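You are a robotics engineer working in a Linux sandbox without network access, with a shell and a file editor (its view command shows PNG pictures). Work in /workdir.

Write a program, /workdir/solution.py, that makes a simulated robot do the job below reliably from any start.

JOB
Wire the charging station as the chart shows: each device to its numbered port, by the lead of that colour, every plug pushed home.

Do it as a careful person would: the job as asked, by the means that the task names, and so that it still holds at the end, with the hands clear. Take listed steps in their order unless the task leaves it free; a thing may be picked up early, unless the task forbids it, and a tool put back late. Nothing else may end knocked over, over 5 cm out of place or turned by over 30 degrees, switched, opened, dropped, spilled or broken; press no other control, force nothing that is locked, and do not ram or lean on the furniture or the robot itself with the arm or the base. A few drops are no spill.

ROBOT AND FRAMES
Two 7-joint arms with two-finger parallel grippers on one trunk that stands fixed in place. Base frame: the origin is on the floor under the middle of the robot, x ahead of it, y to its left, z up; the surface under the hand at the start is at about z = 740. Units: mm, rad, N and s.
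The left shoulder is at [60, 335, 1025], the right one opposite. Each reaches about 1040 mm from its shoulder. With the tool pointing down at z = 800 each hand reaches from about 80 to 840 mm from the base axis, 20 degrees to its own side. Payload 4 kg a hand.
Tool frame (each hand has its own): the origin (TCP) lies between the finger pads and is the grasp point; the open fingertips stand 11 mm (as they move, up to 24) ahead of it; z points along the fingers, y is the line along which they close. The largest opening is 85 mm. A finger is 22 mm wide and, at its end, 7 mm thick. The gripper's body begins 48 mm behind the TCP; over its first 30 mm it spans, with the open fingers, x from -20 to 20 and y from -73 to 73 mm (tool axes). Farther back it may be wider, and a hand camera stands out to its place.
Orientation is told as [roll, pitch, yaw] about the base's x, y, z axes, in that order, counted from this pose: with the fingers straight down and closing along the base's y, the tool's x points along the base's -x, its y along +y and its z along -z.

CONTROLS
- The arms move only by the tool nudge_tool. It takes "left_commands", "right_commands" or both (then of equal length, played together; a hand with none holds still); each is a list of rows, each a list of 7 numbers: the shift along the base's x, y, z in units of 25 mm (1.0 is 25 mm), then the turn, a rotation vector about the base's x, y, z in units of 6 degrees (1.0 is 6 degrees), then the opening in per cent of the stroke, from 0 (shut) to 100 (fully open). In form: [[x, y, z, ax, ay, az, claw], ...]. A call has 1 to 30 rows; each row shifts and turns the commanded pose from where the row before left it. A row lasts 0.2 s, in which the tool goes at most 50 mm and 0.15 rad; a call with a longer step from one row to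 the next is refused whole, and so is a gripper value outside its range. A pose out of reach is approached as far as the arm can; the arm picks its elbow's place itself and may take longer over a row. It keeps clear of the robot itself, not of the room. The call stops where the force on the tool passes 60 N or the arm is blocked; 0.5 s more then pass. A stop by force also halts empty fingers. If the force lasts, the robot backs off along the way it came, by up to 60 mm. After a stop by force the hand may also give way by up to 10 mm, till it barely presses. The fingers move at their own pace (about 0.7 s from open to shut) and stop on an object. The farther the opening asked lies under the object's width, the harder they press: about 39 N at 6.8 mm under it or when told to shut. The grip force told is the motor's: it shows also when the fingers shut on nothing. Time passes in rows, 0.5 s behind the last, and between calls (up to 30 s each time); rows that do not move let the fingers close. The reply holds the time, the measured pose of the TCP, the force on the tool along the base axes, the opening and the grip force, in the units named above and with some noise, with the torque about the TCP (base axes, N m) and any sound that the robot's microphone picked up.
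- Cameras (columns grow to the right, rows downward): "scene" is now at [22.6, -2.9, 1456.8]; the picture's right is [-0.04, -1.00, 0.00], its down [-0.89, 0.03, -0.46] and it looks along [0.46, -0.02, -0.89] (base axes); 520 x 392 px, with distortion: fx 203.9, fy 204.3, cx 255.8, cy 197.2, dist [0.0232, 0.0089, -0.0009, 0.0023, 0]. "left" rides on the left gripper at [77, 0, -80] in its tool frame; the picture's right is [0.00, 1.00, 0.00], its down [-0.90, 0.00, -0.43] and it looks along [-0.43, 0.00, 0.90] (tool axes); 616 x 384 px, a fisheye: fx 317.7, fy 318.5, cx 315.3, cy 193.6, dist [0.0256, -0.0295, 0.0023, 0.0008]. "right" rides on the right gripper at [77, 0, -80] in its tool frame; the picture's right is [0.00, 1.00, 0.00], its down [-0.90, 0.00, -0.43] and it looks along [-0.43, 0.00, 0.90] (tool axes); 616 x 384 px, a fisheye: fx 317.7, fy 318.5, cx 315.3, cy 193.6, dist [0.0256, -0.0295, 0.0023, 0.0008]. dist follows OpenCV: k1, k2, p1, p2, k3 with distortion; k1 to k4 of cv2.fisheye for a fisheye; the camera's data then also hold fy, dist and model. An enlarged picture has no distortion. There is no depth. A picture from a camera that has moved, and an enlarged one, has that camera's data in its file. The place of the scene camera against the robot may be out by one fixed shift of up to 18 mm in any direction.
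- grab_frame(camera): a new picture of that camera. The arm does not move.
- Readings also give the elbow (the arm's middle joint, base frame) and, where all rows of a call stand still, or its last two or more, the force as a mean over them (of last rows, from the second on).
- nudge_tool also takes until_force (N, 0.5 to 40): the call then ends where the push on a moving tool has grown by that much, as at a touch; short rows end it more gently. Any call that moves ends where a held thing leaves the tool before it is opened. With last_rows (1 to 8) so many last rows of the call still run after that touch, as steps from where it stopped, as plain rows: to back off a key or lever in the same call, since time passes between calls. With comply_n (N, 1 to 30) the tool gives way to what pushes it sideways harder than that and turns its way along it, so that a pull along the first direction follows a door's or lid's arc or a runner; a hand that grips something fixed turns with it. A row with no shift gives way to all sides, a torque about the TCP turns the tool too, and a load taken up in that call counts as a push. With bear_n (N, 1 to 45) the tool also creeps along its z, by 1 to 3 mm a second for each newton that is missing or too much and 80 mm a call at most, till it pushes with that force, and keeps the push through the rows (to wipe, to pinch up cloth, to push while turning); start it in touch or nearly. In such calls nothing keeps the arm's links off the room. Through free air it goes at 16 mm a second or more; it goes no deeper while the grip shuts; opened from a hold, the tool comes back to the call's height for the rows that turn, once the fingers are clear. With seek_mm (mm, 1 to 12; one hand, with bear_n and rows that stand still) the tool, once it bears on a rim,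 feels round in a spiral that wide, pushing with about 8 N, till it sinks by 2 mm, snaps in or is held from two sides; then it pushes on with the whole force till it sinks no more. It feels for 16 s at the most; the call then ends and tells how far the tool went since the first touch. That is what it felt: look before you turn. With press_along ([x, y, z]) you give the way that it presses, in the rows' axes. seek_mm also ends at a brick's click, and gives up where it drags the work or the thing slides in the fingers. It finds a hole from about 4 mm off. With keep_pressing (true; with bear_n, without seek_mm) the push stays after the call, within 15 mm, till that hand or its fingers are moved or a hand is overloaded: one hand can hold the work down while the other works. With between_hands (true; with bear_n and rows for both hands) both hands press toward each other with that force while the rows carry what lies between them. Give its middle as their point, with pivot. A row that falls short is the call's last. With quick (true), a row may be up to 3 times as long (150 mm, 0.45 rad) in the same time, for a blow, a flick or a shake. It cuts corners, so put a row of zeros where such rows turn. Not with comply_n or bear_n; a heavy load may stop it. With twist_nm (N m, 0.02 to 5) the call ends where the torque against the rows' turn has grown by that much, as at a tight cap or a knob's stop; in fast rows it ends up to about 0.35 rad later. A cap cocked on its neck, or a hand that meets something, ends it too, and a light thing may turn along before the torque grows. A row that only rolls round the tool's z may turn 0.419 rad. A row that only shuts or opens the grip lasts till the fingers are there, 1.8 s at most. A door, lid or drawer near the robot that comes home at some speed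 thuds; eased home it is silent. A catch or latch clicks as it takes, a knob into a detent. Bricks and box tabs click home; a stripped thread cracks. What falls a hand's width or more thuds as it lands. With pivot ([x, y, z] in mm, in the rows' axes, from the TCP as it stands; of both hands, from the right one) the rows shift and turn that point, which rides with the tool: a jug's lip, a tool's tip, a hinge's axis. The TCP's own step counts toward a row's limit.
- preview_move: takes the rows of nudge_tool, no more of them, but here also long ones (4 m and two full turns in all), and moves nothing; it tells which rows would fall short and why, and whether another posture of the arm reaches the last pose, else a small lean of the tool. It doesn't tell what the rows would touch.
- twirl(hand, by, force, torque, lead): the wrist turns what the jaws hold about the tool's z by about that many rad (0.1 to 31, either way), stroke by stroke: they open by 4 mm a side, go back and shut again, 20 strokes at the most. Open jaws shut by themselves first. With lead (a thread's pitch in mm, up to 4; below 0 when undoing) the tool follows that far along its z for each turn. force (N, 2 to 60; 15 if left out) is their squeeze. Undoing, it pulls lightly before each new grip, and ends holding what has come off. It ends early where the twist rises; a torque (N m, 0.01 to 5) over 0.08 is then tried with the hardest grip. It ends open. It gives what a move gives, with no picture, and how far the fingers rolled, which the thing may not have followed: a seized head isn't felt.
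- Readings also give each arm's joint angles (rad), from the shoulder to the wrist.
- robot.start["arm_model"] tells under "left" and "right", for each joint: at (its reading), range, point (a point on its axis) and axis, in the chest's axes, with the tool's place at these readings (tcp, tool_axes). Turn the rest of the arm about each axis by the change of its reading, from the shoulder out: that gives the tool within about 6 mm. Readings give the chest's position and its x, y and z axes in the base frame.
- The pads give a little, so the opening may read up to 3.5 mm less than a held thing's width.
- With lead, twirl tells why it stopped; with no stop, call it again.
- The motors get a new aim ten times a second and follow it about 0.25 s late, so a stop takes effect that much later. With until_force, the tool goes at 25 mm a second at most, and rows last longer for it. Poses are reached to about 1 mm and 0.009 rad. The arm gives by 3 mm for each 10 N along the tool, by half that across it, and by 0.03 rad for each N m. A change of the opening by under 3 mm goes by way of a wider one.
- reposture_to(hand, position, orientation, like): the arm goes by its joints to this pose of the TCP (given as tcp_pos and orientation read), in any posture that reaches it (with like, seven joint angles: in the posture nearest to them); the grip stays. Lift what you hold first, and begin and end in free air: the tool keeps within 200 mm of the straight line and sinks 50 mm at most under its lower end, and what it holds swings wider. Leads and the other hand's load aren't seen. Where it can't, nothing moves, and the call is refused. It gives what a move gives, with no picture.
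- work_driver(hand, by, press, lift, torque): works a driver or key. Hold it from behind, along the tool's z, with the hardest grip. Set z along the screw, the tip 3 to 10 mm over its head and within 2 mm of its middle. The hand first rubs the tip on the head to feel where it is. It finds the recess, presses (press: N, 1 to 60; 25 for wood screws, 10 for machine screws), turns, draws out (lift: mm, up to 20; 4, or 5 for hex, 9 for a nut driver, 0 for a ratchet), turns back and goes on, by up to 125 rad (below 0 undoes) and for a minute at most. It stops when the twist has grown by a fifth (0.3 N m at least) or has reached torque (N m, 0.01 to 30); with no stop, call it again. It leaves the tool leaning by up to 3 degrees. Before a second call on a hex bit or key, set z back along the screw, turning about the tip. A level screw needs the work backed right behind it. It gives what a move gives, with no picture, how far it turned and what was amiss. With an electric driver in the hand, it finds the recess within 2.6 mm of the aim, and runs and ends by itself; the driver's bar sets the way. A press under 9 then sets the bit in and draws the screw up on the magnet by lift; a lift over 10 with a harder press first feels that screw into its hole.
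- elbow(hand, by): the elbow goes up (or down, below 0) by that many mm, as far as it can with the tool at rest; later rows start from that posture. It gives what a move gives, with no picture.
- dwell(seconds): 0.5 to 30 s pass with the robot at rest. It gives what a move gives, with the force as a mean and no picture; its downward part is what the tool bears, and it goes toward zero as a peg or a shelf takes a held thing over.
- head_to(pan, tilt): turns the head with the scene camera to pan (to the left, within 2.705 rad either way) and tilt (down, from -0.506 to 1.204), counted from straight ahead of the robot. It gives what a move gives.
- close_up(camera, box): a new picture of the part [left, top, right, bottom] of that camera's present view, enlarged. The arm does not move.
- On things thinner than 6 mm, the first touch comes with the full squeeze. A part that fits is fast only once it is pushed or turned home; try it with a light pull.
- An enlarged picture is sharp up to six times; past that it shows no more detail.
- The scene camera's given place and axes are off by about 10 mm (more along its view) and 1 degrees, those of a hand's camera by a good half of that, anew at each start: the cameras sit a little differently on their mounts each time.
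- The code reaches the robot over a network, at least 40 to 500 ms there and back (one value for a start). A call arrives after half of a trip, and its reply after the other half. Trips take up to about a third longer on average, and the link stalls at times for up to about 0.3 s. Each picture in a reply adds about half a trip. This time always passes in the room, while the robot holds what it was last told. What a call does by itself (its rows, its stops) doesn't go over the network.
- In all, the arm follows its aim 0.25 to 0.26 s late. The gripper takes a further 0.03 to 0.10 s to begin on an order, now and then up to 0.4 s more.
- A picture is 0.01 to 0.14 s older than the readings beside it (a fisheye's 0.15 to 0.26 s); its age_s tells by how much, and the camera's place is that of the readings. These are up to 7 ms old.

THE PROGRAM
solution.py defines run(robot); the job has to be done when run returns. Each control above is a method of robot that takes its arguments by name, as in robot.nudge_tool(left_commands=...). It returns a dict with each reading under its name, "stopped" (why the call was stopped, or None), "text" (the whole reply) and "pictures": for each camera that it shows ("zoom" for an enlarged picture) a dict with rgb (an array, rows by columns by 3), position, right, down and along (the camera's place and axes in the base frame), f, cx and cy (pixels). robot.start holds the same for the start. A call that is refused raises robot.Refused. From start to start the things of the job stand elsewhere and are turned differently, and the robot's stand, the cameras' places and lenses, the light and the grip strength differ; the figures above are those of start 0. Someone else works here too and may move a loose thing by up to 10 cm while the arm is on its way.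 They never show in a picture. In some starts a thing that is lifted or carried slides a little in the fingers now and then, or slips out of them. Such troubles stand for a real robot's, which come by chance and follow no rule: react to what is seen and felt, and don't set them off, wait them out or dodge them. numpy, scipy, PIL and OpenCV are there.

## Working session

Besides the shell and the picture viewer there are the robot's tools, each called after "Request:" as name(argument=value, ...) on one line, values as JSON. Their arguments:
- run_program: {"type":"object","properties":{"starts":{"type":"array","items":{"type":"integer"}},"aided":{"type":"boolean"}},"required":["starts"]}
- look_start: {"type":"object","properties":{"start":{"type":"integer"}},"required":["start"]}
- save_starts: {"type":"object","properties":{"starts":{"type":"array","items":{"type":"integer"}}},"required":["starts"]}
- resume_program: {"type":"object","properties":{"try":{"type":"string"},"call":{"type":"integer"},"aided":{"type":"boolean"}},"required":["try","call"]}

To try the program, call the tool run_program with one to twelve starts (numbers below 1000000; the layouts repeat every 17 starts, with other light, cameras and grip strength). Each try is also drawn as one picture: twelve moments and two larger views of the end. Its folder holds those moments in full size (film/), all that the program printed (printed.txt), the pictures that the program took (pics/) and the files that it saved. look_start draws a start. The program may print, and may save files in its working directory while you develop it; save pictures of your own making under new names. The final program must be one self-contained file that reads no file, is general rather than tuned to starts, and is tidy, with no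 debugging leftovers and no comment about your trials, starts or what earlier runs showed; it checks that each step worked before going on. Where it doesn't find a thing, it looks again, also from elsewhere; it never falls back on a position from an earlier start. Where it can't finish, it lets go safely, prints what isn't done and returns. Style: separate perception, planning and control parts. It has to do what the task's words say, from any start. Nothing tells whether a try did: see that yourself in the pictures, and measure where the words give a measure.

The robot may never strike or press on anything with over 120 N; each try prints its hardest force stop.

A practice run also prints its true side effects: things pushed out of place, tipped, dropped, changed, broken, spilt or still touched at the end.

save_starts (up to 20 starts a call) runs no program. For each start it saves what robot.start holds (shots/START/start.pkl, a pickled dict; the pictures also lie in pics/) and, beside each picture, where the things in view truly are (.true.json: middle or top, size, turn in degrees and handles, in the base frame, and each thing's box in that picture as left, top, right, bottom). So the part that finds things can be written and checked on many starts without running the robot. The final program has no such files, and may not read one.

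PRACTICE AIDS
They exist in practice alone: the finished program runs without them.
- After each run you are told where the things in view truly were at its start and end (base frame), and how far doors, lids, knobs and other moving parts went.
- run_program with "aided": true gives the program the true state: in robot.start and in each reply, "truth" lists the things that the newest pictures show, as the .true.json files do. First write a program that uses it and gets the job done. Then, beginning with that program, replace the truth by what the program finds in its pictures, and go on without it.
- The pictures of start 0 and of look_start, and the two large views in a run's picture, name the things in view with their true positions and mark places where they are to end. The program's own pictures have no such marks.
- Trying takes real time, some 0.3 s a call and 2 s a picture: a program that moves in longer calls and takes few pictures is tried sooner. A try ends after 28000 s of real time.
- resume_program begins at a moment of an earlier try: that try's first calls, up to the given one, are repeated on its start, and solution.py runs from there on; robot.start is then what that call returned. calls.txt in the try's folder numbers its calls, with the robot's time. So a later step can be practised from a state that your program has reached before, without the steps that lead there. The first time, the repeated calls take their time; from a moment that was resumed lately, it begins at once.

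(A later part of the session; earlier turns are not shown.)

```bash
cd /workdir; cat dev/p30_leads.py dev/p60_survey.py
```

```text
# ----------------------------------------------------------------------------
# Perception: plugs and cables on the table
# ----------------------------------------------------------------------------

TINTS = {"red": (0.68, -0.32, -0.36), "yellow": (0.40, 0.15, -0.55),
         "green": (-0.24, 0.36, -0.12), "blue": (-0.39, -0.12, 0.51)}
TRACE_STEP = 4.0


def tint_maps(balanced, shade):
    """For each lead's colour, how fully (0 to 1) each pixel has it.  The table's
    grey is 1 in `balanced`; shadow is made up for down to the level `shade`."""
    level = balanced.mean(axis=-1, keepdims=True)
    chroma = (balanced - level) / np.maximum(level, shade)
    tints = np.array([TINTS[colour] for colour in COLOURS])
    lengths = np.linalg.norm(tints, axis=1)
    along = chroma @ (tints / lengths[:, None]).T
    alike = along.max(axis=-1) > 0.85 * np.linalg.norm(chroma, axis=-1)
    nearest = along.argmax(axis=-1)
    return {colour: np.clip(along[..., k] / (0.9 * lengths[k]), 0, 1) * (alike & (nearest == k))
            for k, colour in enumerate(COLOURS)}


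def disc(diameter):
    size = int(round(diameter)) | 1
    return cv2.getStructuringElement(cv2.MORPH_ELLIPSE, (size, size))


def patch(along, aside, step=1.0):
    """Points that fill a rectangle, given by its two ranges, in a thing's own axes."""
    ranges = [np.linspace(a, b, max(int(round((b - a) / step)), 1) + 1) for a, b in (along, aside)]
    return np.stack(np.meshgrid(*ranges), axis=-1).reshape(-1, 2)


def place(points, centre, yaw):
    return centre + points[:, :1] * heading(yaw) + points[:, 1:] * across(yaw)


@dataclass
class Plug:
    colour: str
    centre: np.ndarray
    yaw: float
    score: float

    @property
    def tail(self):
        return self.centre - (BODY_LENGTH / 2 + 3) * heading(self.yaw)


class TableMap:
    """The table from above: where each colour lies, and what else stands on it."""

    BODY = patch((-11, 11), (-5, 5))
    RIM = np.vstack([patch((-11, 11), (7, 9)), patch((-11, 11), (-9, -7)), patch((13, 17), (-6, 6)),
                     patch((-16, -13), (4, 7)), patch((-16, -13), (-7, -4))])
    TAIL = patch((-20, -13), (-1, 1))

    def __init__(self, grid, views, shade=0.7):
        self.grid, self.eye = grid, views[0].origin
        points = grid.points()
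        total, weight = np.zeros(points.shape), np.zeros(grid.shape)
        for view in views:
            colours, inside = view.sample(points)
            share = cv2.distanceTransform(np.pad(inside, 1).astype(np.uint8), cv2.DIST_L2, 3)[1:-1, 1:-1] ** 4
            total += colours / table_grey(colours[inside]) * share[..., None]
            weight += share
        self.seen = weight > 0
        self.colours = np.where(self.seen[..., None], total / np.maximum(weight, 1e-9)[..., None], 1.0)
        self.tints = tint_maps(self.colours, shade)
        for colour, tint in self.tints.items():
            bulky = cv2.morphologyEx((tint > 0.4).astype(np.uint8), cv2.MORPH_OPEN, disc(30 * grid.per_mm))
            self.tints[colour] = tint * (cv2.dilate(bulky, disc(40 * grid.per_mm)) == 0)

    def points_of(self, colour):
        return self.grid.point(*np.nonzero(self.tints[colour] > 0.4))

    def clutter(self):
        """Points that are neither bare table nor part of a lead."""
        smooth = cv2.GaussianBlur(self.colours, (0, 0), 2.0 * self.grid.per_mm)
        level = smooth.mean(axis=-1)
        odd = (level < 0.55) | (level > 1.35) | (np.ptp(smooth, axis=-1) > 0.22) | ~self.seen
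        leads = cv2.dilate((sum(self.tints.values()) > 0.4).astype(np.uint8), disc(16 * self.grid.per_mm))
        return self.grid.point(*np.nonzero(odd & (leads == 0)))[::3]

    def slant(self, point):
        """How far a plug's outline is drawn out to either side by being seen aslant."""
        sight = point - self.eye
        return 0.4 * BODY_HEIGHT * (sight / sight[2] - UP)

    def plugs(self, colour):
        """The plugs of a colour, best first.  Other leads may lie across them."""
        own = self.tints[colour]
        others = sum(self.tints.values()) - own
        filled = cv2.GaussianBlur(own, (0, 0), 4.0 * self.grid.per_mm)

        def fit(pose):
            centre = np.array([pose[0], pose[1], self.grid.middle[2]])
            body, rim, tail = (place(part, centre, pose[2]) for part in (self.BODY, self.RIM, self.TAIL))
            read, slant = self.grid.read, self.slant(centre)
            return (read(own, body).mean() + 0.4 * read(others, body).mean() + 0.15 * (read(own, tail).mean() - 1)
                    - np.minimum(read(own, rim + slant), read(own, rim - slant)).mean())

        found = []
        for row, column, _ in peaks(filled, int(13 * self.grid.per_mm), 0.5, 8):
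            seed = self.grid.point(row, column)
            poses = [(*(seed + shift * heading(yaw))[:2], yaw)
                     for yaw in np.arange(0, 2 * np.pi, np.pi / 12) for shift in (-5, 0, 5)]
            poses.sort(key=fit, reverse=True)
            turned = next(pose for pose in poses if np.cos(pose[2] - poses[0][2]) < 0)
            pose = max((climb(fit, start, (1.5, 1.5, 0.1)) for start in (poses[0], turned)), key=fit)
            found.append(Plug(colour, np.array([pose[0], pose[1], TABLE_Z + BODY_HEIGHT / 2]),
                              wrap(pose[2]), fit(pose)))
        kept = []
        for plug in sorted(found, key=lambda plug: -plug.score):
            if plug.score > 0.6 and all(np.linalg.norm(plug.centre - other.centre) > 10 for other in kept):
                kept.append(plug)
        return kept

    def trace(self, colour, start, yaw):
        """A cable's middle line from a point on, in steps of TRACE_STEP.  It
        keeps its course where it crosses itself or runs under another lead."""
        own = cv2.GaussianBlur(self.tints[colour], (0, 0), 1.2 * self.grid.per_mm)
        worth = own + 0.3 * (sum(self.tints.values()) - self.tints[colour])
        turns, bends = (values.reshape(-1, 1) for values in np.meshgrid(np.linspace(-0.5, 0.5, 17),
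                                                                        np.linspace(-0.3, 0.3, 13)))
        weights = 0.85 ** np.arange(7)
        line = [np.array([start[0], start[1], TABLE_Z + CABLE_WIDTH / 2])]
        while len(line) * TRACE_STEP < LEAD_LENGTH + 2 * BODY_LENGTH:
            courses = yaw + turns + bends * np.arange(len(weights))
            steps = np.stack([np.cos(courses), np.sin(courses), 0 * courses], axis=-1)
            arcs = line[-1] + TRACE_STEP * np.cumsum(steps, axis=1)
            scores = self.grid.read(worth, arcs) @ weights / weights.sum() - (0.5 * turns ** 2 + bends ** 2).ravel()
            best = int(np.argmax(scores))
            if self.grid.read(own, arcs[best]).max() < 0.25:
                break
            line.append(arcs[best, 0])
            yaw = courses[best, 0]
        return np.array(line)


def table_grey(colours):
    """The colour of the table: the commonest of the brighter greys."""
    colours = colours.reshape(-1, 3)[::7]
    level = colours.mean(axis=1)
    return np.median(colours[level > 0.7 * np.percentile(level, 70)], axis=0)


def climb(score, start, steps):
    simplex = np.vstack([start, np.array(start) + np.diag(steps)])
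    return minimize(lambda x: -score(x), start, method="Nelder-Mead",
                    options={"initial_simplex": simplex, "xatol": 0.01, "fatol": 1e-4}).x

# ----------------------------------------------------------------------------
# Perception: the state of the whole job
# ----------------------------------------------------------------------------

@dataclass(eq=False)
class Port:
    """A port, the colour that belongs in it, and its place from the middle of the charger's ports."""
    name: str
    colour: str
    offset: np.ndarray
    occupied: bool = False
    home: bool = False


@dataclass
class Station:
    """The row of ports.  Each hand has its own estimate of the middle, which suits its camera."""
    middles: dict
    yaw: float
    ports: list

    @property
    def middle(self):
        return np.mean(list(self.middles.values()), axis=0)

    def point(self, port, hand=None):
        return self.middles.get(hand, self.middle) + port.offset

    def local(self, points):
        """Points as (depth behind the ports' faces, distance to the left)."""
        return (np.asarray(points) - self.middle) @ np.column_stack([heading(self.yaw), across(self.yaw)])

    def on_table(self, points):
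        return place(np.atleast_2d(points), np.append(self.middle[:2], TABLE_Z + BODY_HEIGHT / 2), self.yaw)

    def plug_space(self, port, length):
        """Points on a plug that sits in the port, and on its cable."""
        return place(patch((-length, 0), (-BODY_WIDTH / 2, BODY_WIDTH / 2), 3.0), self.point(port), self.yaw)


@dataclass(eq=False)
class End:
    """A loose end of a lead: its plug, if that shows, and the cable's line from there on."""
    colour: str
    plug: Plug
    line: np.ndarray

    @property
    def point(self):
        return self.plug.centre if self.plug else self.line[0]


class Survey:
    """What the scene camera shows: the occupied ports, the loose ends and all that is in the way."""

    def __init__(self, station, views):
        self.station = station
        near, far = WORK_DEPTH
        middle = station.on_table(((near + far) / 2, 0.0))[0] + 2 * UP
        self.table = TableMap(plan_grid(middle, station.yaw, (far - near, 2 * WORK_HALF_WIDTH), 1.0), views)
        for port in station.ports:
            port.occupied = plug_share(views, station, port) > (0.35 if port.home else 0.6)
            port.home = port.home and port.occupied
        self.lead_points = {colour: self.table.points_of(colour) for colour in COLOURS}
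        self.ends = {colour: self.loose_ends(colour) for colour in COLOURS}
        self.clutter = self.table.clutter()
        self.fixtures = np.vstack([station.on_table(patch((-6, 0), (-STATION_HALF_WIDTH, STATION_HALF_WIDTH), 3.0)),
                                   *(station.plug_space(port, 55) for port in station.ports if port.occupied)])

    def ports(self, colour, occupied=None):
        return [port for port in self.station.ports if port.colour == colour and occupied in (None, port.occupied)]

    def loose_ends(self, colour):
        missing = len(self.ports(colour, False))
        if not missing or len(self.lead_points[colour]) < 100:
            return []
        ends = [End(colour, plug, self.table.trace(colour, plug.tail, plug.yaw + np.pi))
                for plug in self.table.plugs(colour)[:missing]]
        while len(ends) < missing:
            ends.append(End(colour, None, (ends[0].line if ends else self.cable_line(colour))[::-1]))
        return ends

    def cable_line(self, colour):
        """The line of a lead that shows no loose plug: from its port, or else from end to end."""
        points, backward = self.lead_points[colour], self.station.yaw + np.pi
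        for port in self.ports(colour, True):
            leaving = self.station.point(port) + 25 * heading(backward)
            return self.table.trace(colour, min(points, key=lambda point: np.linalg.norm(point - leaving)), backward)
        lines = [self.table.trace(colour, points[len(points) // 2], yaw) for yaw in np.arange(8) * np.pi / 4]
        best = max(range(4), key=lambda k: len(lines[k]) + len(lines[k + 4]))
        return np.vstack([lines[best][:0:-1], lines[best + 4]])


def plug_share(views, station, port):
    """How much of a plug of the port's colour shows in it, from 0 to 1."""
    body = place(patch((-22, -8), (-3.5, 3.5)), station.point(port) + 2 * UP, station.yaw)[None]
    shares = [0.0]
    for view in views:
        colours, inside = view.sample(body)
        if inside.all():
            shares.append((tint_maps(colours / table_grey(view.rgb), 0.7)[port.colour] > 0.62).mean())
    return max(shares)
```

```bash
cd /workdir; cat dev/p65_plan.py
```

```text
# ----------------------------------------------------------------------------
# Planning
# ----------------------------------------------------------------------------

GRIP_BEHIND = 3.5
BODY_OPENINGS = (24.0, 18.0)
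CABLE_OPENING = 14.0
SHORT_REACH = 62.0
LEASH = 300.0
LOOP_MARGIN = 27.0
CLUTTER_MARGIN = 50.0


@dataclass
class Grip:
    """Where the fingers take a lead.  `yaw` points to the plug's tip; the plug's
    middle is `reach` away.  A crowded grip may put a finger on another cable."""
    end: End
    point: np.ndarray
    yaw: float
    opening: float
    reach: float
    crowded: bool = False

    @property
    def on_body(self):
        return self.reach <= GRIP_BEHIND


@dataclass
class Spot:
    """Where the fingers lay down what they hold, and the way the plug then points."""
    point: np.ndarray
    yaw: float


@dataclass
class Move:
    """Takes a lead by a grip to a port, or else to one of some spots."""
    grip: Grip
    port: Port = None
    spots: list = field(default_factory=list)
    making_way_for: str = None


def in_frame(points, centre, yaw):
    return (points - centre) @ np.column_stack([heading(yaw), across(yaw)])


def distance_to(things, points):
    return cKDTree(things[:, :2]).query(points[:, :2])[0] if len(things) else np.full(len(points), np.inf)


def distance_to_segments(point, start, ends):
    ways = (ends - start)[:, :2]
    share = np.clip(ways @ (point - start)[:2] / np.maximum((ways ** 2).sum(axis=1), 1e-9), 0, 1)
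    return np.linalg.norm(share[:, None] * ways - (point - start)[:2], axis=1)


def fingers_fit(point, yaw, opening, held_width, own, others):
    """Whether the fingers can come down and close there on nothing but the thing between them."""
    def hit(points, inner):
        along, aside = np.abs(in_frame(points, point, yaw)).T
        return np.sum((along < FINGER_WIDTH / 2 + 1.5) & (aside >= inner)
                      & (aside < opening / 2 + FINGER_THICKNESS + 1.5))

    return hit(own, held_width / 2 + 2.5) + hit(others, 0.0) < 3


def knuckles_clear(station, point, yaw):
    """Whether the wider parts of the hand keep off the devices."""
    return station.local(place(patch((-16, 16), (-45, 45), 100), point, yaw))[:, 0].max() < -4


def body_grip(station, end, own, others, seeming_width):
    point = end.plug.centre - GRIP_BEHIND * heading(end.plug.yaw)
    for opening in BODY_OPENINGS:
        if fingers_fit(point, end.plug.yaw, opening, seeming_width, own, others) \
                and knuckles_clear(station, point, end.plug.yaw):
            return Grip(end, point, end.plug.yaw, opening, GRIP_BEHIND)
    return None


def cable_grips(station, end, own, others, crowded=False):
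    """Places to pinch the cable, from the plug on, some way apart."""
    index = 5 if end.plug else 9
    while index < min(len(end.line) - 3, 0.6 * LEAD_LENGTH / TRACE_STEP):
        forward = end.line[index - 2] - end.line[index + 2]
        point, yaw = end.line[index], np.arctan2(forward[1], forward[0])
        if fingers_fit(point, yaw, CABLE_OPENING + 4, CABLE_WIDTH + 3, own, others) \
                and knuckles_clear(station, point, yaw) and station.local(point)[0] > HAND_DEPTH[0]:
            reach = TRACE_STEP * index + (BODY_LENGTH / 2 + 3 if end.plug else 0)
            yield Grip(end, point, yaw, CABLE_OPENING, reach, crowded)
            index += 6
        index += 1


def loop_outline(station, ports):
    """Round the ways in which a lead may lie between its two ports, in the station's own axes."""
    first, last = (station.local(station.point(port))[1] for port in ports)
    t = np.linspace(0, 1, 40)[:, None]
    for bulge in np.arange(50.0, LEAD_LENGTH, 5.0):
        corners = np.array([[0, first], [-bulge, first], [-bulge, last], [0, last]]) - [BODY_LENGTH, 0]
        curve = sum(weight * (1 - t) ** (3 - k) * t ** k * corners[k] for k, weight in enumerate((1, 3, 3, 1)))
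        if np.linalg.norm(np.diff(curve, axis=0), axis=1).sum() >= LEAD_LENGTH:
            break
    deepest = BODY_LENGTH + np.sqrt(max(LEAD_LENGTH ** 2 - (first - last) ** 2, 0)) / 2
    apex = [[-deepest, (first + last) / 2 + aside] for aside in (-25, 25)]
    return cv2.convexHull(np.vstack([[0, first], curve, apex, [0, last]]).astype(np.float32))


def outside(outline, points):
    """How far points lie outside an outline; below zero inside it."""
    return np.array([-cv2.pointPolygonTest(outline, (float(u), float(v)), True) for u, v in np.atleast_2d(points)])


class Planner:
    """Proposes moves, best first.

    The leads with the shortest way go first, so that they are fast when the
    others cross them.  Before a lead is wired, loose plugs are taken from where
    its loop will lie.  No plug passes its mate, which would twist the lead, or
    goes so far as to drag it: a lead with a long way goes in stages.  A plug
    that cannot be gripped is drawn clear by its cable."""

    def __init__(self, station):
        self.station = station
        self.loops = {colour: loop_outline(station, [port for port in station.ports if port.colour == colour])
                      for colour in COLOURS}
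        self.clearings = dict.fromkeys(COLOURS, 0)
        self.pinches = dict.fromkeys(COLOURS, 0)
        self.setbacks = []
        self.survey = None

    def note(self, move, worked):
        colour = move.grip.end.colour
        self.pinches[colour] = 0 if move.grip.on_body else self.pinches[colour] + 1
        if move.making_way_for:
            self.clearings[move.making_way_for] += 1
        if not worked:
            self.setbacks.append(move.grip)

    def failures(self, grip):
        return sum(other.end.colour == grip.end.colour and np.linalg.norm(other.point - grip.point) < 10
                   for other in self.setbacks)

    def moves(self, survey):
        self.survey = survey
        for colour in sorted((colour for colour in COLOURS if survey.ends[colour]), key=self.effort):
            yield from self.clearing_moves(colour)
            yield from self.wiring_moves(colour)
            yield from self.staging_moves(colour)
            yield from self.freeing_moves(colour)

    def effort(self, colour):
        ends, ports = self.survey.ends[colour], self.survey.ports(colour, False)
        now = sorted(self.station.local(end.point)[1] for end in ends)
        wanted = sorted(self.station.local(self.station.point(port))[1] for port in ports)
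        setbacks = sum(grip.end.colour == colour for grip in self.setbacks)
        return (np.abs(np.subtract(now, wanted)).mean() + 40 * len(self.in_the_way(colour))
                + 100 * max(setbacks - 4, 0) - 500 * (len(ends) == 1))

    def in_the_way(self, colour):
        return [end for other in COLOURS if other != colour for end in self.survey.ends[other]
                if outside(self.loops[colour], self.station.local(end.point))[0] < LOOP_MARGIN]

    def surroundings(self, colour):
        points = self.survey.lead_points
        return points[colour], np.vstack([self.survey.fixtures, *(points[c] for c in COLOURS if c != colour)])

    def plug_grip(self, end):
        """The grip on an end's plug.  Where pinches have not helped, the hand camera is left to judge the room."""
        if end.plug is None or distance_to(self.survey.clutter, end.point[None])[0] < 20:
            return None
        own, others = self.surroundings(end.colour)
        if self.pinches[end.colour] >= 2:
            own, others = own[:0], self.survey.fixtures
        grip = body_grip(self.station, end, own, others, BODY_WIDTH + BODY_HEIGHT)
        return grip if grip and self.failures(grip) < 2 else None

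    def grips(self, end):
        """Ways to take an end, the best first."""
        own, others = self.surroundings(end.colour)
        clear = cable_grips(self.station, end, own, np.vstack([others, self.survey.clutter]))
        crowded = cable_grips(self.station, end, own[:0], np.vstack([self.survey.fixtures, self.survey.clutter]), True)
        pinches = [grip for grip in (*clear, *crowded) if not self.failures(grip)]
        return [grip for grip in (self.plug_grip(end), *pinches) if grip][:4]

    def clearing_moves(self, colour):
        if self.clearings[colour] >= 5:
            return []
        moves = [Move(grip, spots=self.free_spots(grip, end.point, colour), making_way_for=colour)
                 for end in self.in_the_way(colour) for grip in self.grips(end)
                 if grip.reach < SHORT_REACH and not grip.crowded]
        return sorted((move for move in moves if move.spots),
                      key=lambda move: 5 * move.grip.reach + np.linalg.norm(move.spots[0].point - move.grip.point))

    def anchor(self, end):
        """Where the other end of a lead is."""
        return ([other.point for other in self.survey.ends[end.colour] if other is not end]
                + [self.station.point(port) for port in self.survey.ports(end.colour, True)])[0]

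    def port_for(self, end):
        """The free port on the end's own side of its lead."""
        leftward = across(self.station.yaw)
        side = (end.point - self.anchor(end)) @ leftward
        return max(self.survey.ports(end.colour, False), key=lambda port: side * port.offset @ leftward)

    def kept_apart(self, end, points):
        """How far points lie to the end's own side of its mate."""
        port = self.port_for(end)
        other = next(other for other in self.survey.ports(end.colour) if other is not port)
        return (points - self.anchor(end)) @ unit(port.offset - other.offset)

    def wiring_moves(self, colour):
        moves = []
        for end in self.survey.ends[colour]:
            grip, port = self.plug_grip(end), self.port_for(end)
            seat = self.station.point(port) - BODY_LENGTH / 2 * heading(self.station.yaw)
            span = np.linalg.norm(seat - self.anchor(end))
            if grip and span < LEASH and self.kept_apart(end, seat) > 15:
                moves.append((span + 150 * self.failures(grip), Move(grip, port)))
        return [move for _, move in sorted(moves, key=lambda entry: entry[0])]

    def staging_moves(self, colour):
        """Moves that lay a plug nearer to its port, or turn it so that the hand there can take it."""
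        moves = []
        for end in self.survey.ends[colour]:
            grip, wanted = self.plug_grip(end), self.before(self.port_for(end))
            spots = self.free_spots(grip, wanted) if grip else []
            if spots:
                gain = np.linalg.norm((grip.point - wanted)[:2]) - np.linalg.norm((spots[0].point - wanted)[:2])
                moves.append((gain, Move(grip, spots=spots)))
        blocked = len(moves) < len(self.survey.ends[colour])
        return [move for gain, move in sorted(moves, key=lambda entry: -entry[0]) if gain > 40 or not blocked]

    def freeing_moves(self, colour):
        """Moves that take a plug by its cable to where it can be gripped."""
        moves = []
        for end in self.survey.ends[colour]:
            wanted = 0.6 * end.point + 0.4 * self.before(self.port_for(end))
            for grip in self.grips(end):
                if not grip.on_body:
                    spots = self.free_spots(grip, wanted) if grip.reach < SHORT_REACH else []
                    cost = grip.reach + 1000 * grip.crowded + 2000 * (self.plug_grip(end) is not None)
                    moves.append((cost, Move(grip, spots=spots or self.drawing_spots(grip))))
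        return [move for _, move in sorted(moves, key=lambda entry: entry[0])]

    def before(self, port):
        return self.station.point(port) - 110 * heading(self.station.yaw)

    def within_bounds(self, grip, points):
        """Which points the fingers may take a grip to: over bare table, and not so far as to pull its other plug out."""
        depth, aside = self.station.local(points).T
        usable = (depth > HAND_DEPTH[0]) & (depth < HAND_DEPTH[1]) & (np.abs(aside) < WORK_HALF_WIDTH - 40)
        for port in self.survey.ports(grip.end.colour, True):
            usable &= np.linalg.norm(points - self.station.point(port), axis=1) < LEASH + 50 - grip.reach
        return usable & (distance_to(self.survey.clutter, points) > CLUTTER_MARGIN)

    def drawing_spots(self, grip):
        """Spots to which a cable is pulled so that its plug follows."""
        yaws = grip.yaw + np.array([0.0, 0.6, -0.6, 1.2, -1.2, 1.8, -1.8])
        points = np.array([grip.point - 70 * heading(yaw) for yaw in yaws])
        return [Spot(point, grip.yaw + (yaw - grip.yaw) / 2)
                for point, yaw, usable in zip(points, yaws, self.within_bounds(grip, points)) if usable]

    def free_spots(self, grip, wanted, making_way_for=None):
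        """Spots that leave a grip's plug lying clear, those that leave it near `wanted` first."""
        survey, station, end = self.survey, self.station, grip.end
        local = patch(PLUG_DEPTH, (-WORK_HALF_WIDTH + 40, WORK_HALF_WIDTH - 40), 8.0)
        middles = station.on_table(local)
        halfway = int(LEAD_LENGTH / TRACE_STEP / 2)
        bend = end.line[min(halfway, len(end.line) - 1)]
        ahead, aside = in_frame(middles, bend, station.yaw).T
        yaws = station.yaw + np.clip(np.arctan2(aside, np.maximum(ahead, 100)), -0.4, 0.4)
        headings = np.array([heading(yaw) for yaw in yaws])
        points = middles - grip.reach * headings

        things = np.vstack([self.surroundings(end.colour)[1], end.line[halfway + 20:], self.anchor(end)])
        room = distance_to(things, middles)
        cost = np.linalg.norm((middles - wanted)[:, :2], axis=1) + 5 * np.maximum(40 - room, 0)
        cost += 2 * np.maximum(22 - distance_to(things, middles - 32 * headings), 0)
        cost += np.maximum(PLUG_DEPTH[0] + 60 - local[:, 0], 0)
        for colour in COLOURS:
            if colour != end.colour and survey.ends[colour]:
                cost += 40 * (outside(self.loops[colour], local) < LOOP_MARGIN)
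        for other in (other for ends in survey.ends.values() for other in ends if other is not end):
            cost += 60 * (distance_to_segments(other.point, bend, middles) < 24)
            if other.colour != end.colour:
                cost += 25 * np.any([distance_to_segments(at, bend, middles) < 9 for at in other.line[::4]], axis=0)

        span = max(LEASH - 15, np.linalg.norm(end.point - self.anchor(end)) - 30)
        usable = (room > 27) & self.within_bounds(grip, points) & (np.linalg.norm(middles - end.point, axis=1) > 20)
        usable &= (np.linalg.norm(middles - self.anchor(end), axis=1) < span) & (self.kept_apart(end, middles) > 40)
        usable &= distance_to(survey.clutter, middles) > CLUTTER_MARGIN
        if making_way_for:
            usable &= outside(self.loops[making_way_for], local) > LOOP_MARGIN + 10

        chosen = []
        for index in np.argsort(cost):
            if usable[index] and all(np.linalg.norm(points[index] - spot.point) > 45 for spot in chosen):
                chosen.append(Spot(points[index], yaws[index]))
                if len(chosen) == 6:
                    break
        return chosen
```

```bash
cd /workdir; cat dev/p70_arm.py dev/p80_job.py
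```

```text
# ----------------------------------------------------------------------------
# Control: the robot and its arms
# ----------------------------------------------------------------------------

class Trouble(Exception):
    """A step did not work; the program looks again and plans anew."""


def pose(position, yaw=0.0, pitch=0.0, roll=0.0):
    return np.array([*position, roll, pitch, yaw], float)


def shifted(base, shift):
    return base + np.array([*shift, 0.0, 0.0, 0.0])


class Rig:
    """The robot with its latest readings."""

    def __init__(self, robot):
        self.robot = robot
        self.readings = dict(robot.start)
        self.sounds = []
        self.arms = {name: Arm(self, name) for name in HANDS}
        self.scene_mount = np.zeros(6)
        self.head = self.scene = None

    def call(self, control, **arguments):
        try:
            reply = getattr(self.robot, control)(**arguments)
        except self.robot.Refused as refusal:
            raise Trouble(f"{control} was refused: {refusal}") from refusal
        self.readings.update(reply)
        self.sounds += [line for line in reply["text"].splitlines() if line.startswith("heard")]
        return reply

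    def heard(self, sound):
        return any(sound in line for line in self.sounds)

    def enlarge(self, camera, whole, points, mount):
        """A close-up of the part of the view `whole` that holds the points."""
        pixels = whole.project(points)
        size = np.array(whole.picture["rgb"].shape[1::-1])
        low = np.clip(pixels.min(axis=0), 0, size - 40)
        high = np.clip(pixels.max(axis=0), low + 40, size)
        reply = self.call("close_up", camera=camera, box=[int(round(edge)) for edge in (*low, *high)])
        return View(reply["pictures"]["zoom"], mount)

    def turn_head(self, pan, tilt):
        if self.head != (pan, tilt):
            self.call("head_to", pan=pan, tilt=tilt)
            self.call("dwell", seconds=0.5)
            self.head, self.scene = (pan, tilt), self.call("grab_frame", camera="scene")["pictures"]["scene"]

    def scene_close_up(self, points):
        return self.enlarge("scene", View(self.scene, self.scene_mount), points, self.scene_mount)


class Arm:
    """One arm.  Poses are [x, y, z, roll, pitch, yaw]; the yaw is not wrapped,
    so that the wrist turns the way on which it has room."""

    def __init__(self, rig, name):
        self.rig, self.name, self.side = rig, name, SIDE[name]
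        self.mount = np.zeros(6)
        self.aim = pose((0, 0, 0), self.side * WRIST_MIDDLE)
        self.aim = self.measured
        self.claw = self.width / STROKE * 100

    def reading(self, key):
        return np.array(self.rig.readings[f"{self.name}_{key}"], float)

    @property
    def measured(self):
        now = np.concatenate([self.reading("tcp_pos"), self.reading("orientation")])
        now[5] = self.aim[5] + wrap(now[5] - self.aim[5])
        return now

    @property
    def width(self):
        return float(self.reading("grip_width"))

    def wrist_yaw(self, yaw):
        return self.side * WRIST_MIDDLE + wrap(yaw - self.side * WRIST_MIDDLE)

    def rows(self, waypoints, step, turn):
        rows, start = [], self.aim
        for goal in waypoints:
            count = int(np.ceil(max(np.linalg.norm(goal[:3] - start[:3]) / step,
                                    np.linalg.norm(goal[3:] - start[3:]) / turn, 1)))
            way = np.linspace(start, goal, count + 1)
            for before, after in zip(way, way[1:]):
                rotation = Rotation.from_matrix(tool_axes(*after[3:]) @ tool_axes(*before[3:]).T)
                rows.append([*((after[:3] - before[:3]) / 25), *(np.degrees(rotation.as_rotvec()) / 6),
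                             np.clip(self.claw, 0, 100)])
            start = goal
        return [[float(value) for value in row] for row in rows]

    def move(self, *waypoints, step=40.0, settle=0, **options):
        """Goes through the waypoints; returns why it was stopped, or None."""
        rows = self.rows([*waypoints, *[waypoints[-1]] * settle], step, 0.13)
        for first in range(0, len(rows), 30):
            reply = self.rig.call("nudge_tool", **{f"{self.name}_commands": rows[first:first + 30]}, **options)
            if reply["stopped"] or "out of reach" in reply["text"]:
                self.aim = self.measured
                return reply["stopped"] or "out of reach"
        self.aim = waypoints[-1]
        return None

    def go(self, *waypoints, **options):
        """A move that has to arrive."""
        stopped = self.move(*waypoints, **options)
        if stopped:
            raise Trouble(f"the {self.name} arm did not arrive: {stopped}")

    def set_opening(self, millimetres):
        self.claw = millimetres / STROKE * 100
        self.move(self.aim, settle=2)

    def reaches(self, *waypoints):
        rows = self.rows(waypoints, 200.0, 0.8)
        return "every row is in reach" in self.rig.call("preview_move", **{f"{self.name}_commands": rows})["text"]

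    def park(self):
        """Takes the arm out of the scene camera's view, in a posture from which it reaches the most."""
        goal = pose(PARK_POSITION * [1, self.side, 1], self.side * PARK_YAW)
        if self.move(goal) or np.abs(self.reading("joint angles") - PARK_JOINTS).max() > 0.8:
            self.rig.call("reposture_to", hand=self.name, position=goal[:3].tolist(), orientation=goal[3:].tolist(),
                          like=PARK_JOINTS)
            self.aim = goal
            self.aim = self.measured

    def camera(self):
        """The hand camera's whole view from where the arm stands, without a picture."""
        now = self.measured
        axes = tool_axes(*now[3:])
        right, down, along = (axes @ CAMERA_AXES_IN_TOOL).T
        picture = dict(self.rig.robot.start["pictures"][self.name], position=now[:3] + axes @ CAMERA_IN_TOOL,
                       right=right, down=down, along=along)
        return View(picture, self.mount)

    def look(self, points):
        return self.rig.enlarge(self.name, self.camera(), points, self.mount)

# ----------------------------------------------------------------------------
# Control: finding the station
# ----------------------------------------------------------------------------

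HEAD_POSES = ((0.0, 1.0), (0.25, 0.9), (-0.25, 0.9), (0.0, 1.15), (0.0, 0.75))
# Viewpoints of a left hand: distance, elevation, and the tool's yaw, pitch and roll.
CHARGER_VIEWPOINTS = ((200, 0.62, 0.0, -0.55, 0.0), (185, 0.75, -0.25, -0.35, 0.0), (185, 0.75, 0.55, -0.35, 0.0),
                      (185, 0.75, 0.0, -0.35, -0.3), (165, 0.85, 0.0, -0.05, 0.0))
DEVICE_VIEWPOINTS = ((175, 0.9, 0.0, -0.1, 0.0), (200, 0.55, 0.0, -0.6, 0.0), (190, 0.7, 0.3, -0.4, 0.0))


def face_corners(middle, yaw, width, height):
    return [middle + left * width / 2 * across(yaw) + up * height / 2 * UP for left in (-1, 1) for up in (-1, 1)]


def sight_charger(rig):
    """Finds the charger's ports with the scene camera; returns the close-up and their pixels in it."""
    for pan, tilt in HEAD_POSES:
        rig.turn_head(pan, tilt)
        area = rig.scene_close_up(place(patch((-230, 230), (-400, 400), 500), np.array([600, 0, TABLE_Z]), 0.0))
        for middle, yaw in charger_candidates(area)[:3]:
            view = rig.scene_close_up(place(patch((-90, 90), (-150, 150), 500), middle, yaw))
            pixels = find_charger_ports(view, middle, yaw, 45)
            if pixels is not None:
                return view, pixels
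    raise Trouble("the charger was not found")


def look_from(arm, target, station_yaw, viewpoint, width):
    """A close-up of the upright face round a target, or None if the arm cannot get to the viewpoint."""
    distance, elevation, yaw, pitch, roll = viewpoint
    yaw = station_yaw + arm.side * yaw
    lens = target - distance * (np.cos(elevation) * heading(yaw) - np.sin(elevation) * UP)
    goal = pose(lens - tool_axes(arm.side * roll, pitch, yaw) @ CAMERA_IN_TOOL, yaw, pitch, arm.side * roll)
    if not arm.reaches(goal) or arm.move(goal, settle=2):
        return None
    return arm.look(face_corners(target, station_yaw, width, 90))


def calibrate_hand(arm, middle, yaw):
    """Corrects the hand camera's mount from several views of the charger; returns its ports' middle and yaw."""
    sightings = []
    for viewpoint in CHARGER_VIEWPOINTS:
        view = look_from(arm, middle, yaw, viewpoint, 190 if sightings else 230)
        pixels = view and find_charger_ports(view, middle, yaw, 15 if sightings else 45)
        if pixels is not None:
            sightings.append((view, pixels))
            middle, yaw = row_pose(view, pixels)
    if len(sightings) >= 3:
        middle, yaw, mount, miss = fit_charger(sightings, middle, yaw)
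        if miss < 1.5:
            arm.mount = mount
            return middle, yaw
    raise Trouble(f"the {arm.name} hand did not get a clear sight of the charger")


def find_device_ports(arm, middle, yaw):
    """The ports on the arm's side of the charger as (offset from `middle`, the device's colour)."""
    target = middle + arm.side * (CHARGER_SIZE[1] / 2 + STATION_HALF_WIDTH) / 2 * across(yaw)
    width = STATION_HALF_WIDTH - CHARGER_SIZE[1] / 2
    groups = []
    for viewpoint in DEVICE_VIEWPOINTS:
        view = look_from(arm, target, yaw, viewpoint, width + 20)
        for point, contrast in find_slots(view, target, yaw, (22, width), 6) if view else []:
            if contrast > 0.4:
                group = next((g for g in groups if abs((g[0][1] - point) @ across(yaw)) < 5), None)
                groups.append([(view, point)]) if group is None else group.append((view, point))
    ports = []
    for group in groups:
        if len(group) > 1:
            views, points = zip(*group)
            point, miss = triangulate(views, points)
            if miss < 1.5 and abs(point[2] - middle[2]) < 4:
                point = np.mean([view.hit(view.project(p), middle, UP) for view, p in group], axis=0)
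                ports.append((point - middle, face_colour(views[-1], point, yaw)))
    return ports


def find_wires(rig, middle, yaw):
    """Reads the chart, turning the head if need be."""
    home = rig.head
    try:
        for pan, tilt in (home, *HEAD_POSES[1:]):
            rig.turn_head(pan, tilt)
            for width in (720, 520):
                view = rig.scene_close_up(face_corners(chart_grid(middle, yaw).middle, yaw, width, 300))
                wires = read_chart(view, middle, yaw)
                if wires:
                    return wires
        raise Trouble("the chart could not be read")
    finally:
        rig.turn_head(*home)


def find_station(rig):
    """Measures all ports, reads the chart and registers the scene camera against the hands."""
    view, pixels = sight_charger(rig)
    middle, yaw = row_pose(view, pixels)
    middles, devices = {}, []
    for arm in rig.arms.values():
        arm.claw = 100.0
        middle, yaw = calibrate_hand(arm, middle, yaw)
        middles[arm.name] = middle
        devices += find_device_ports(arm, middle, yaw)
        arm.park()
    if len(devices) != len(COLOURS):
        raise Trouble(f"{len(devices)} device ports were found")
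    devices.sort(key=lambda device: -device[0] @ across(yaw))
    leftward = devices[0][0] - devices[-1][0]
    station = Station(middles, float(np.arctan2(-leftward[0], leftward[1])), [])
    rig.scene_mount = fit_mount(view, pixels, port_row(station.middle, station.yaw, CHARGER_PITCH))

    wires = find_wires(rig, station.middle, station.yaw)
    numbered = port_row(np.zeros(3), station.yaw, CHARGER_PITCH)
    for wire, device in zip(wires, match_devices(wires, [shade for _, shade in devices])):
        station.ports += [Port(f"the charger's port {wire.number}", wire.colour, numbered[wire.number - 1]),
                          Port(f"device {device + 1} from the left", wire.colour, devices[device][0])]
    return station


def take_survey(rig, station):
    near, far = WORK_DEPTH
    halves = [sorted((-side * 30, side * (WORK_HALF_WIDTH + 10))) for side in SIDE.values()]
    return Survey(station, [rig.scene_close_up(station.on_table(patch((near, far + 45), half, 900))) for half in halves])


# ----------------------------------------------------------------------------
# Control: handling the plugs
# ----------------------------------------------------------------------------

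HOVER_Z = TABLE_Z + 120.0
CARRY_Z = TABLE_Z + 80.0
GRIP_Z = TABLE_Z + FINGER_REACH + 1.3
STAND_OFF = 12.0
TIP_AHEAD = BODY_LENGTH / 2 + NOSE_LENGTH
TUG = 5.0
SEATING_FORCE = 6.0
PORT_OPENING = 21.0
TIPPING_ROLL = 0.8


def at_height(place_, z):
    """A point or a pose, moved up or down to z."""
    return np.array([*place_[:2], z, *place_[3:]])


class Handler:
    """Carries out moves with one arm."""

    def __init__(self, arm, station):
        self.arm, self.rig, self.station = arm, arm.rig, station
        self.grey = np.full(3, 120.0)
        self.below = GRIP_Z - TABLE_Z - BODY_HEIGHT / 2
        self.tipping_side = arm.side

    # The poses of a move

    def hover_pose(self, point, yaw):
        return pose(at_height(point + 47 * heading(yaw), HOVER_Z), yaw)

    def port_pose(self, port, depth, rise=0.0):
        """The hand with a held plug's tip `depth` inside the port."""
        ahead = (depth - TIP_AHEAD - GRIP_BEHIND) * heading(self.station.yaw)
        return pose(self.station.point(port, self.arm.name) + ahead + (self.below + rise) * UP, self.station.yaw)

    def laying_poses(self, grip, spot, turn):
        """Down on to a spot; a plug that is held by its cable is drawn straight on the way."""
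        drag = (0.0 if grip.on_body else min(grip.reach, 50.0)) * heading(spot.yaw)
        return [pose(at_height(spot.point + share * drag, z), self.arm.wrist_yaw(spot.yaw + turn))
                for share, z in ((1.0, CARRY_Z), (0.6, GRIP_Z + 16), (0.0, GRIP_Z + 8))]

    def can_do(self, move, spot, turn):
        yaw = self.arm.wrist_yaw(move.grip.yaw + turn)
        tighter = yaw - self.arm.side * 0.1
        way = [self.hover_pose(move.grip.point, yaw), pose(at_height(move.grip.point, GRIP_Z - 5), tighter),
               pose(at_height(move.grip.point, CARRY_Z), yaw)]
        if move.port:
            return self.arm.reaches(*way, self.port_pose(move.port, -45, 30), self.port_pose(move.port, 24))
        return self.arm.reaches(*way, *self.laying_poses(move.grip, spot, turn))

    # Taking hold

    def look_down(self, point, yaw, size):
        """A fine map of the surroundings of a point, from right above it."""
        self.arm.go(self.hover_pose(point, yaw), settle=2)
        view = self.arm.look(place(patch((-size / 2, size / 2), (-size / 2, size / 2), size), point, yaw))
        self.grey = table_grey(view.rgb)
        return TableMap(plan_grid(point, yaw, (size, size), 2.5), [view], 0.45)

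    def check_grip(self, grip, turn, fixtures):
        """Looks at the lead from above and returns the grip as it has to be now."""
        colour = grip.end.colour
< truncated lines 338-343 >
...nalg.norm(plug.centre - grip.end.point) < 18]
            plug = min(plugs, key=lambda plug: np.linalg.norm(plug.centre - grip.end.point), default=None)
            if plug is None or np.cos(plug.yaw - grip.yaw) < 0.85:
                raise Trouble(f"the {colour} plug is not where it was seen")
            grip = body_grip(self.station, End(colour, plug, grip.end.line), own, others, BODY_WIDTH + 1)
        else:
            near = own[np.linalg.norm((own - grip.point)[:, :2], axis=1) < 10]
            if len(near) < 20:
                raise Trouble(f"the {colour} cable is not where it was seen")
            point = near.mean(axis=0)
            fits = grip.crowded or fingers_fit(point, grip.yaw, grip.opening, CABLE_WIDTH + 4, own, others)
            grip = replace(grip, point=point) if fits else None
        if grip is None:
            raise Trouble(f"there is no room for the fingers at the {colour} lead")
        return grip

    def feel_down(self, goal):
        """Goes down towards a pose, and on till something is touched; returns whether it was."""
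        near = shifted(goal, 9 * UP)
        return bool(self.arm.aim[2] > near[2] and self.arm.move(near, step=5, until_force=3)
                    or self.arm.move(shifted(goal, -9 * UP), step=1.5, until_force=3))

    def take(self, grip, turn):
        """Closes the fingers on the lead, their tips just off the table.  Returns
        whether the plug is held squarely enough for a port."""
        arm = self.arm
        over = pose(at_height(grip.point, CARRY_Z), arm.aim[5] + wrap(grip.yaw + turn - arm.aim[5]))
        arm.claw = grip.opening / STROKE * 100
        arm.go(over, at_height(over, GRIP_Z + 38), step=25)
        touched = self.feel_down(at_height(over, GRIP_Z))
        surface = arm.measured[2] - FINGER_REACH
        if surface > TABLE_Z + 10:
            raise Trouble("the fingers met something above the table")
        arm.go(at_height(over, arm.measured[2] + (1.3 if grip.on_body else 0.7)))
        arm.set_opening(0)
        self.below = arm.measured[2] - surface - BODY_HEIGHT / 2
        low, high = (BODY_HEIGHT - 2, BODY_WIDTH + 1.4) if grip.on_body else (1.0, CABLE_WIDTH + 2)
        if not low < arm.width < high:
            arm.set_opening(max(grip.opening, arm.width + 5))
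            raise Trouble(f"the fingers did not close on the {grip.end.colour} lead alone")
        return touched and surface < TABLE_Z + 2.5 and arm.width > BODY_WIDTH - 1.5

    # Laying down

    def carry(self, *waypoints):
        """Lifts what is held, away from the ports, and moves on with it; stops if the lead tugs."""
        start = self.arm.aim
        if self.station.local(start[:3])[0] > -50:
            start = shifted(start, 8 * UP - 20 * heading(self.station.yaw))
        self.arm.go(start, at_height(start, CARRY_Z), *waypoints, step=20, until_force=TUG)

    def lay(self, grip, spot, turn):
        arm = self.arm
        if not grip.on_body and self.station.local(grip.point)[0] > HAND_DEPTH[0] + 55:
            arm.go(shifted(arm.aim, 8 * UP - 35 * heading(grip.yaw)), step=20, until_force=TUG)
        self.carry(*self.laying_poses(grip, spot, turn))
        if grip.on_body and arm.width < (BODY_HEIGHT + BODY_WIDTH) / 2:
            self.tip_over()
        else:
            self.put_down()

    def put_down(self):
        self.feel_down(at_height(self.arm.aim, GRIP_Z))
        self.arm.set_opening(self.arm.width + 12)

    def tip_over(self):
        """Lets go of a plug that is held on its edge, so far rolled that it falls flat."""
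        arm = self.arm
        for side in (self.tipping_side, -self.tipping_side):
            rolled = pose(at_height(arm.aim[:3] - side * 15 * across(arm.aim[5]), GRIP_Z + 20), arm.aim[5],
                          roll=side * TIPPING_ROLL)
            if arm.reaches(rolled, at_height(rolled, GRIP_Z - 5)):
                self.tipping_side = -side
                arm.go(at_height(arm.aim, GRIP_Z + 20), rolled)
                self.feel_down(at_height(rolled, GRIP_Z))
                arm.go(shifted(arm.aim, 4 * UP))
                arm.set_opening(arm.width + 10)
                arm.move(shifted(arm.aim, 20 * hand_axes(arm.aim)[:, 2]), step=5, until_force=TUG)
                return
        self.put_down()

    def rise(self):
        """Lifts the hand, and opens it wide as soon as it is above the cables, so that nothing stays in it."""
        arm = self.arm
        if arm.aim[2] < CARRY_Z:
            arm.move(at_height(arm.aim, arm.aim[2] + 22), step=5, until_force=3)
        arm.set_opening(max(arm.width, 46))
        arm.move(pose(at_height(arm.aim[:3], max(arm.aim[2], HOVER_Z)), arm.aim[5]), step=25)

    def withdraw(self):
        """Lifts the hand clear, laying down first what it may still hold, and parks it."""
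        arm = self.arm
        if arm.claw == 0 and arm.width > 1.0:
            depth = self.station.local(arm.aim[:3])[0]
            if depth > -85:
                arm.move(shifted(arm.aim, -(85 + depth) * heading(self.station.yaw)), step=5, until_force=2 * TUG)
            self.put_down()
        self.rise()
        arm.park()

    # Plugging in

    def see_hold(self, colour):
        hand = self.arm.measured
        ahead, left, up = hand_axes(hand).T
        view = self.arm.look([hand[:3] + x * ahead + y * left - self.below * up for x in (-28, 55) for y in (-16, 16)])
        return view, measure_hold(view, hand, colour, self.below, self.grey)

    def line_up(self, port):
        """Sees the plug and the port in one picture.  Returns the pose that
        puts the tip in the port's mouth, or None if the plug sits badly."""
        arm, yaw = self.arm, self.station.yaw
        view, hold = self.see_hold(port.colour)
        if hold is None or abs(hold.pitch) > 0.16 or abs(hold.ahead - GRIP_BEHIND) > 4:
            return None
        mouth = at_height(self.station.point(port, arm.name), TABLE_Z + PORT_RISE)
        for point, contrast in find_slots(view, mouth, yaw, (15, 20), 1):
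            if contrast > 0.3:
                mouth = view.hit(view.project(point), mouth, UP)
        tilt = hold.pitch if abs(hold.pitch) > 0.05 else 0.0
        tip = np.array([hold.ahead + TIP_AHEAD * np.cos(tilt), hold.left, -hold.below - TIP_AHEAD * np.sin(tilt)])
        return pose(mouth - hand_axes(pose(mouth, yaw, -tilt)) @ tip, yaw, -tilt)

    def depth(self, mouth):
        return float((self.arm.measured[:3] - mouth[:3]) @ heading(self.station.yaw))

    def push_home(self, mouth):
        """Pushes till the plug snaps in or stands firm at its full depth; returns whether it did."""
        self.rig.sounds.clear()
        for force in (16.0, 21.0):
            way = (14 + 0.7 * force) * heading(self.station.yaw)
            self.arm.move(shifted(self.arm.aim, way), step=1.0, until_force=force)
            if self.rig.heard("snap"):
                return self.bear_on()
            if self.depth(mouth) < 2.5:
                return False
        return self.depth(mouth) > NOSE_LENGTH - 1.0 and self.bear_on()

    def bear_on(self):
        """Holds the plug against the bottom of its port, ready for the fingers to open; returns whether it is there."""
        forward = heading(self.station.yaw)
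        for _ in range(6):
            self.arm.move(shifted(self.arm.aim, 1.5 * forward), settle=3)
            if self.arm.reading("ft_force") @ forward < -SEATING_FORCE:
                return True
        return False

    def release(self):
        """Opens the fingers while they bear on the plug, and then takes the push off."""
        held = self.arm.measured
        self.arm.set_opening(max(PORT_OPENING, self.arm.width + 6))
        self.arm.move(shifted(held, -heading(self.station.yaw)))

    def insert(self, port):
        """Brings the held plug to the port and pushes it home; returns whether that worked."""
        arm, forward = self.arm, heading(self.station.yaw)
        centring = 0.25 * ((arm.camera().origin - arm.measured[:3]) @ across(arm.aim[5])) * across(self.station.yaw)
        self.carry(self.port_pose(port, -45, 30), self.port_pose(port, -STAND_OFF - 12))
        arm.go(shifted(self.port_pose(port, -STAND_OFF), centring), step=6, settle=2)
        for rise in (0.0, 1.7, -1.7):
            mouth = self.line_up(port)
            if mouth is None:
                return False
            mouth = shifted(mouth, rise * UP)
            arm.go(shifted(mouth, -5 * forward), step=4, settle=2)
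            error = (arm.aim - arm.measured)[:3]
            arm.go(shifted(arm.aim, 2 * forward + error - (error @ forward) * forward), step=2)
            if self.push_home(mouth):
                return True
            arm.go(shifted(mouth, -STAND_OFF * forward + centring - rise * UP), step=4, settle=2)
        return False

    # Whole moves

    def carry_out(self, move, spot, turn, planner):
        """Returns whether the move did what it was meant to."""
        self.arm.claw = move.grip.opening / STROKE * 100
        grip = self.check_grip(move.grip, turn, planner.survey.fixtures)
        square = self.take(grip, turn)
        if move.port and square and self.insert(move.port):
            self.release()
            move.port.home = True
            return True
        if move.port:
            spot = next((spot for spot in planner.free_spots(move.grip, planner.before(move.port))
                         if self.arm.reaches(*self.laying_poses(grip, spot, turn))), None)
            if spot is None:
                raise Trouble("there is no room to lay the plug down")
        self.lay(grip, spot, turn)
        return move.port is None

    def inspect(self, port):
        """The plug in a port as seen from above, or None."""
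        yaw = self.station.yaw
        seat = self.station.point(port, self.arm.name) - BODY_LENGTH / 2 * heading(yaw)
        table = self.look_down(seat + (BODY_HEIGHT / 2 - 1) * UP, yaw, 80)
        fitting = [plug for plug in table.plugs(port.colour)
                   if np.linalg.norm((plug.centre - seat)[:2]) < 10 and np.cos(plug.yaw - yaw) > 0.95]
        return fitting[0] if fitting else None

    def make_sure(self, port):
        """Looks at a plug in its port and presses it home once more."""
        arm, yaw = self.arm, self.station.yaw
        arm.claw = PORT_OPENING / STROKE * 100
        plug = self.inspect(port)
        if plug is None:
            port.home = False
            raise Trouble(f"no {port.colour} plug shows in {port.name}")
        gap = (self.station.point(port, arm.name) - plug.centre) @ heading(yaw) - BODY_LENGTH / 2
        port.home = port.home and gap < 1.5
        grip = pose(at_height(plug.centre - GRIP_BEHIND * heading(yaw), GRIP_Z + PORT_RISE - BODY_HEIGHT / 2), yaw)
        arm.go(shifted(grip, 60 * UP), shifted(grip, 25 * UP), step=25)
        arm.go(grip, step=4, settle=1, until_force=3)
        arm.set_opening(0)
        if abs(arm.width - BODY_WIDTH) < 2.5:
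            mouth = shifted(grip, (gap - NOSE_LENGTH - 1.0) * heading(yaw))
            port.home = self.bear_on() if port.home else self.push_home(mouth)
        self.release()
        self.rise()


# ----------------------------------------------------------------------------
# The job
# ----------------------------------------------------------------------------

MOST_STEPS = 60


class Job:
    def __init__(self, rig, station):
        self.rig, self.station = rig, station
        self.planner = Planner(station)
        self.handlers = [Handler(arm, station) for arm in rig.arms.values()]

    def nearest_first(self, *points):
        return sorted(self.handlers, key=lambda handler: max(
            np.linalg.norm(point[:2] - SHOULDER[handler.arm.name]) for point in points))

    def choose(self, survey):
        """The planner's best move that a hand can reach, as (handler, move, spot, turn of the hand)."""
        for move in self.planner.moves(survey):
            for spot in [None] if move.port else move.spots:
                goal = self.station.point(move.port) if move.port else spot.point
                for turn in (0.0,) if move.port else (0.0, np.pi):
                    for handler in self.nearest_first(move.grip.point, goal):
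                        if handler.can_do(move, spot, turn):
                            return handler, move, spot, turn
        return None

    @staticmethod
    def attempt(action, *arguments):
        """Runs an action and returns its result, or False if it ran into trouble."""
        try:
            return action(*arguments)
        except Trouble as trouble:
            print(f"Trying again: {trouble}.")
            return False

    def check_ports(self, ports):
        for handler in self.handlers:
            own = [port for port in ports if self.nearest_first(self.station.point(port))[0] is handler]
            for port in sorted(own, key=lambda port: -handler.arm.side * port.offset @ across(self.station.yaw)):
                if self.attempt(handler.make_sure, port) is False:
                    self.attempt(handler.withdraw)
            self.attempt(handler.arm.park)

    def work(self):
        """Looks, makes one move and looks again, until all plugs have been seen to be home."""
        checked, other_views = False, list(HEAD_POSES[1:])
        for _ in range(MOST_STEPS):
            survey = take_survey(self.rig, self.station)
            unsure = [port for port in self.station.ports if port.occupied and not port.home]
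            if all(port.home for port in self.station.ports):
                if checked:
                    return
                self.check_ports(self.station.ports)
                checked = True
                continue
            checked = False
            choice = self.attempt(self.choose, survey)
            if choice:
                handler, move, spot, turn = choice
                self.planner.note(move, self.attempt(handler.carry_out, move, spot, turn, self.planner))
                self.attempt(handler.withdraw)
            elif unsure:
                self.check_ports(unsure)
            elif other_views:
                self.rig.turn_head(*other_views.pop(0))
                self.planner.setbacks.clear()
            else:
                return


def run(robot):
    rig = Rig(robot)
    station = None
    try:
        for attempts_left in (2, 1, 0):
            for arm in rig.arms.values():
                arm.park()
            try:
                station = find_station(rig)
                break
            except Trouble:
                if not attempts_left:
                    raise
        Job(rig, station).work()
    except Trouble as trouble:
        print(f"Stopped: {trouble}.")
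    if station is None:
        print("Not done: nothing is wired.")
        return
    undone = [f"the {port.colour} plug is not home in {port.name}" for port in station.ports if not port.home]
    print(f"Not done: {'; '.join(undone)}." if undone else "All eight plugs are home.")
```

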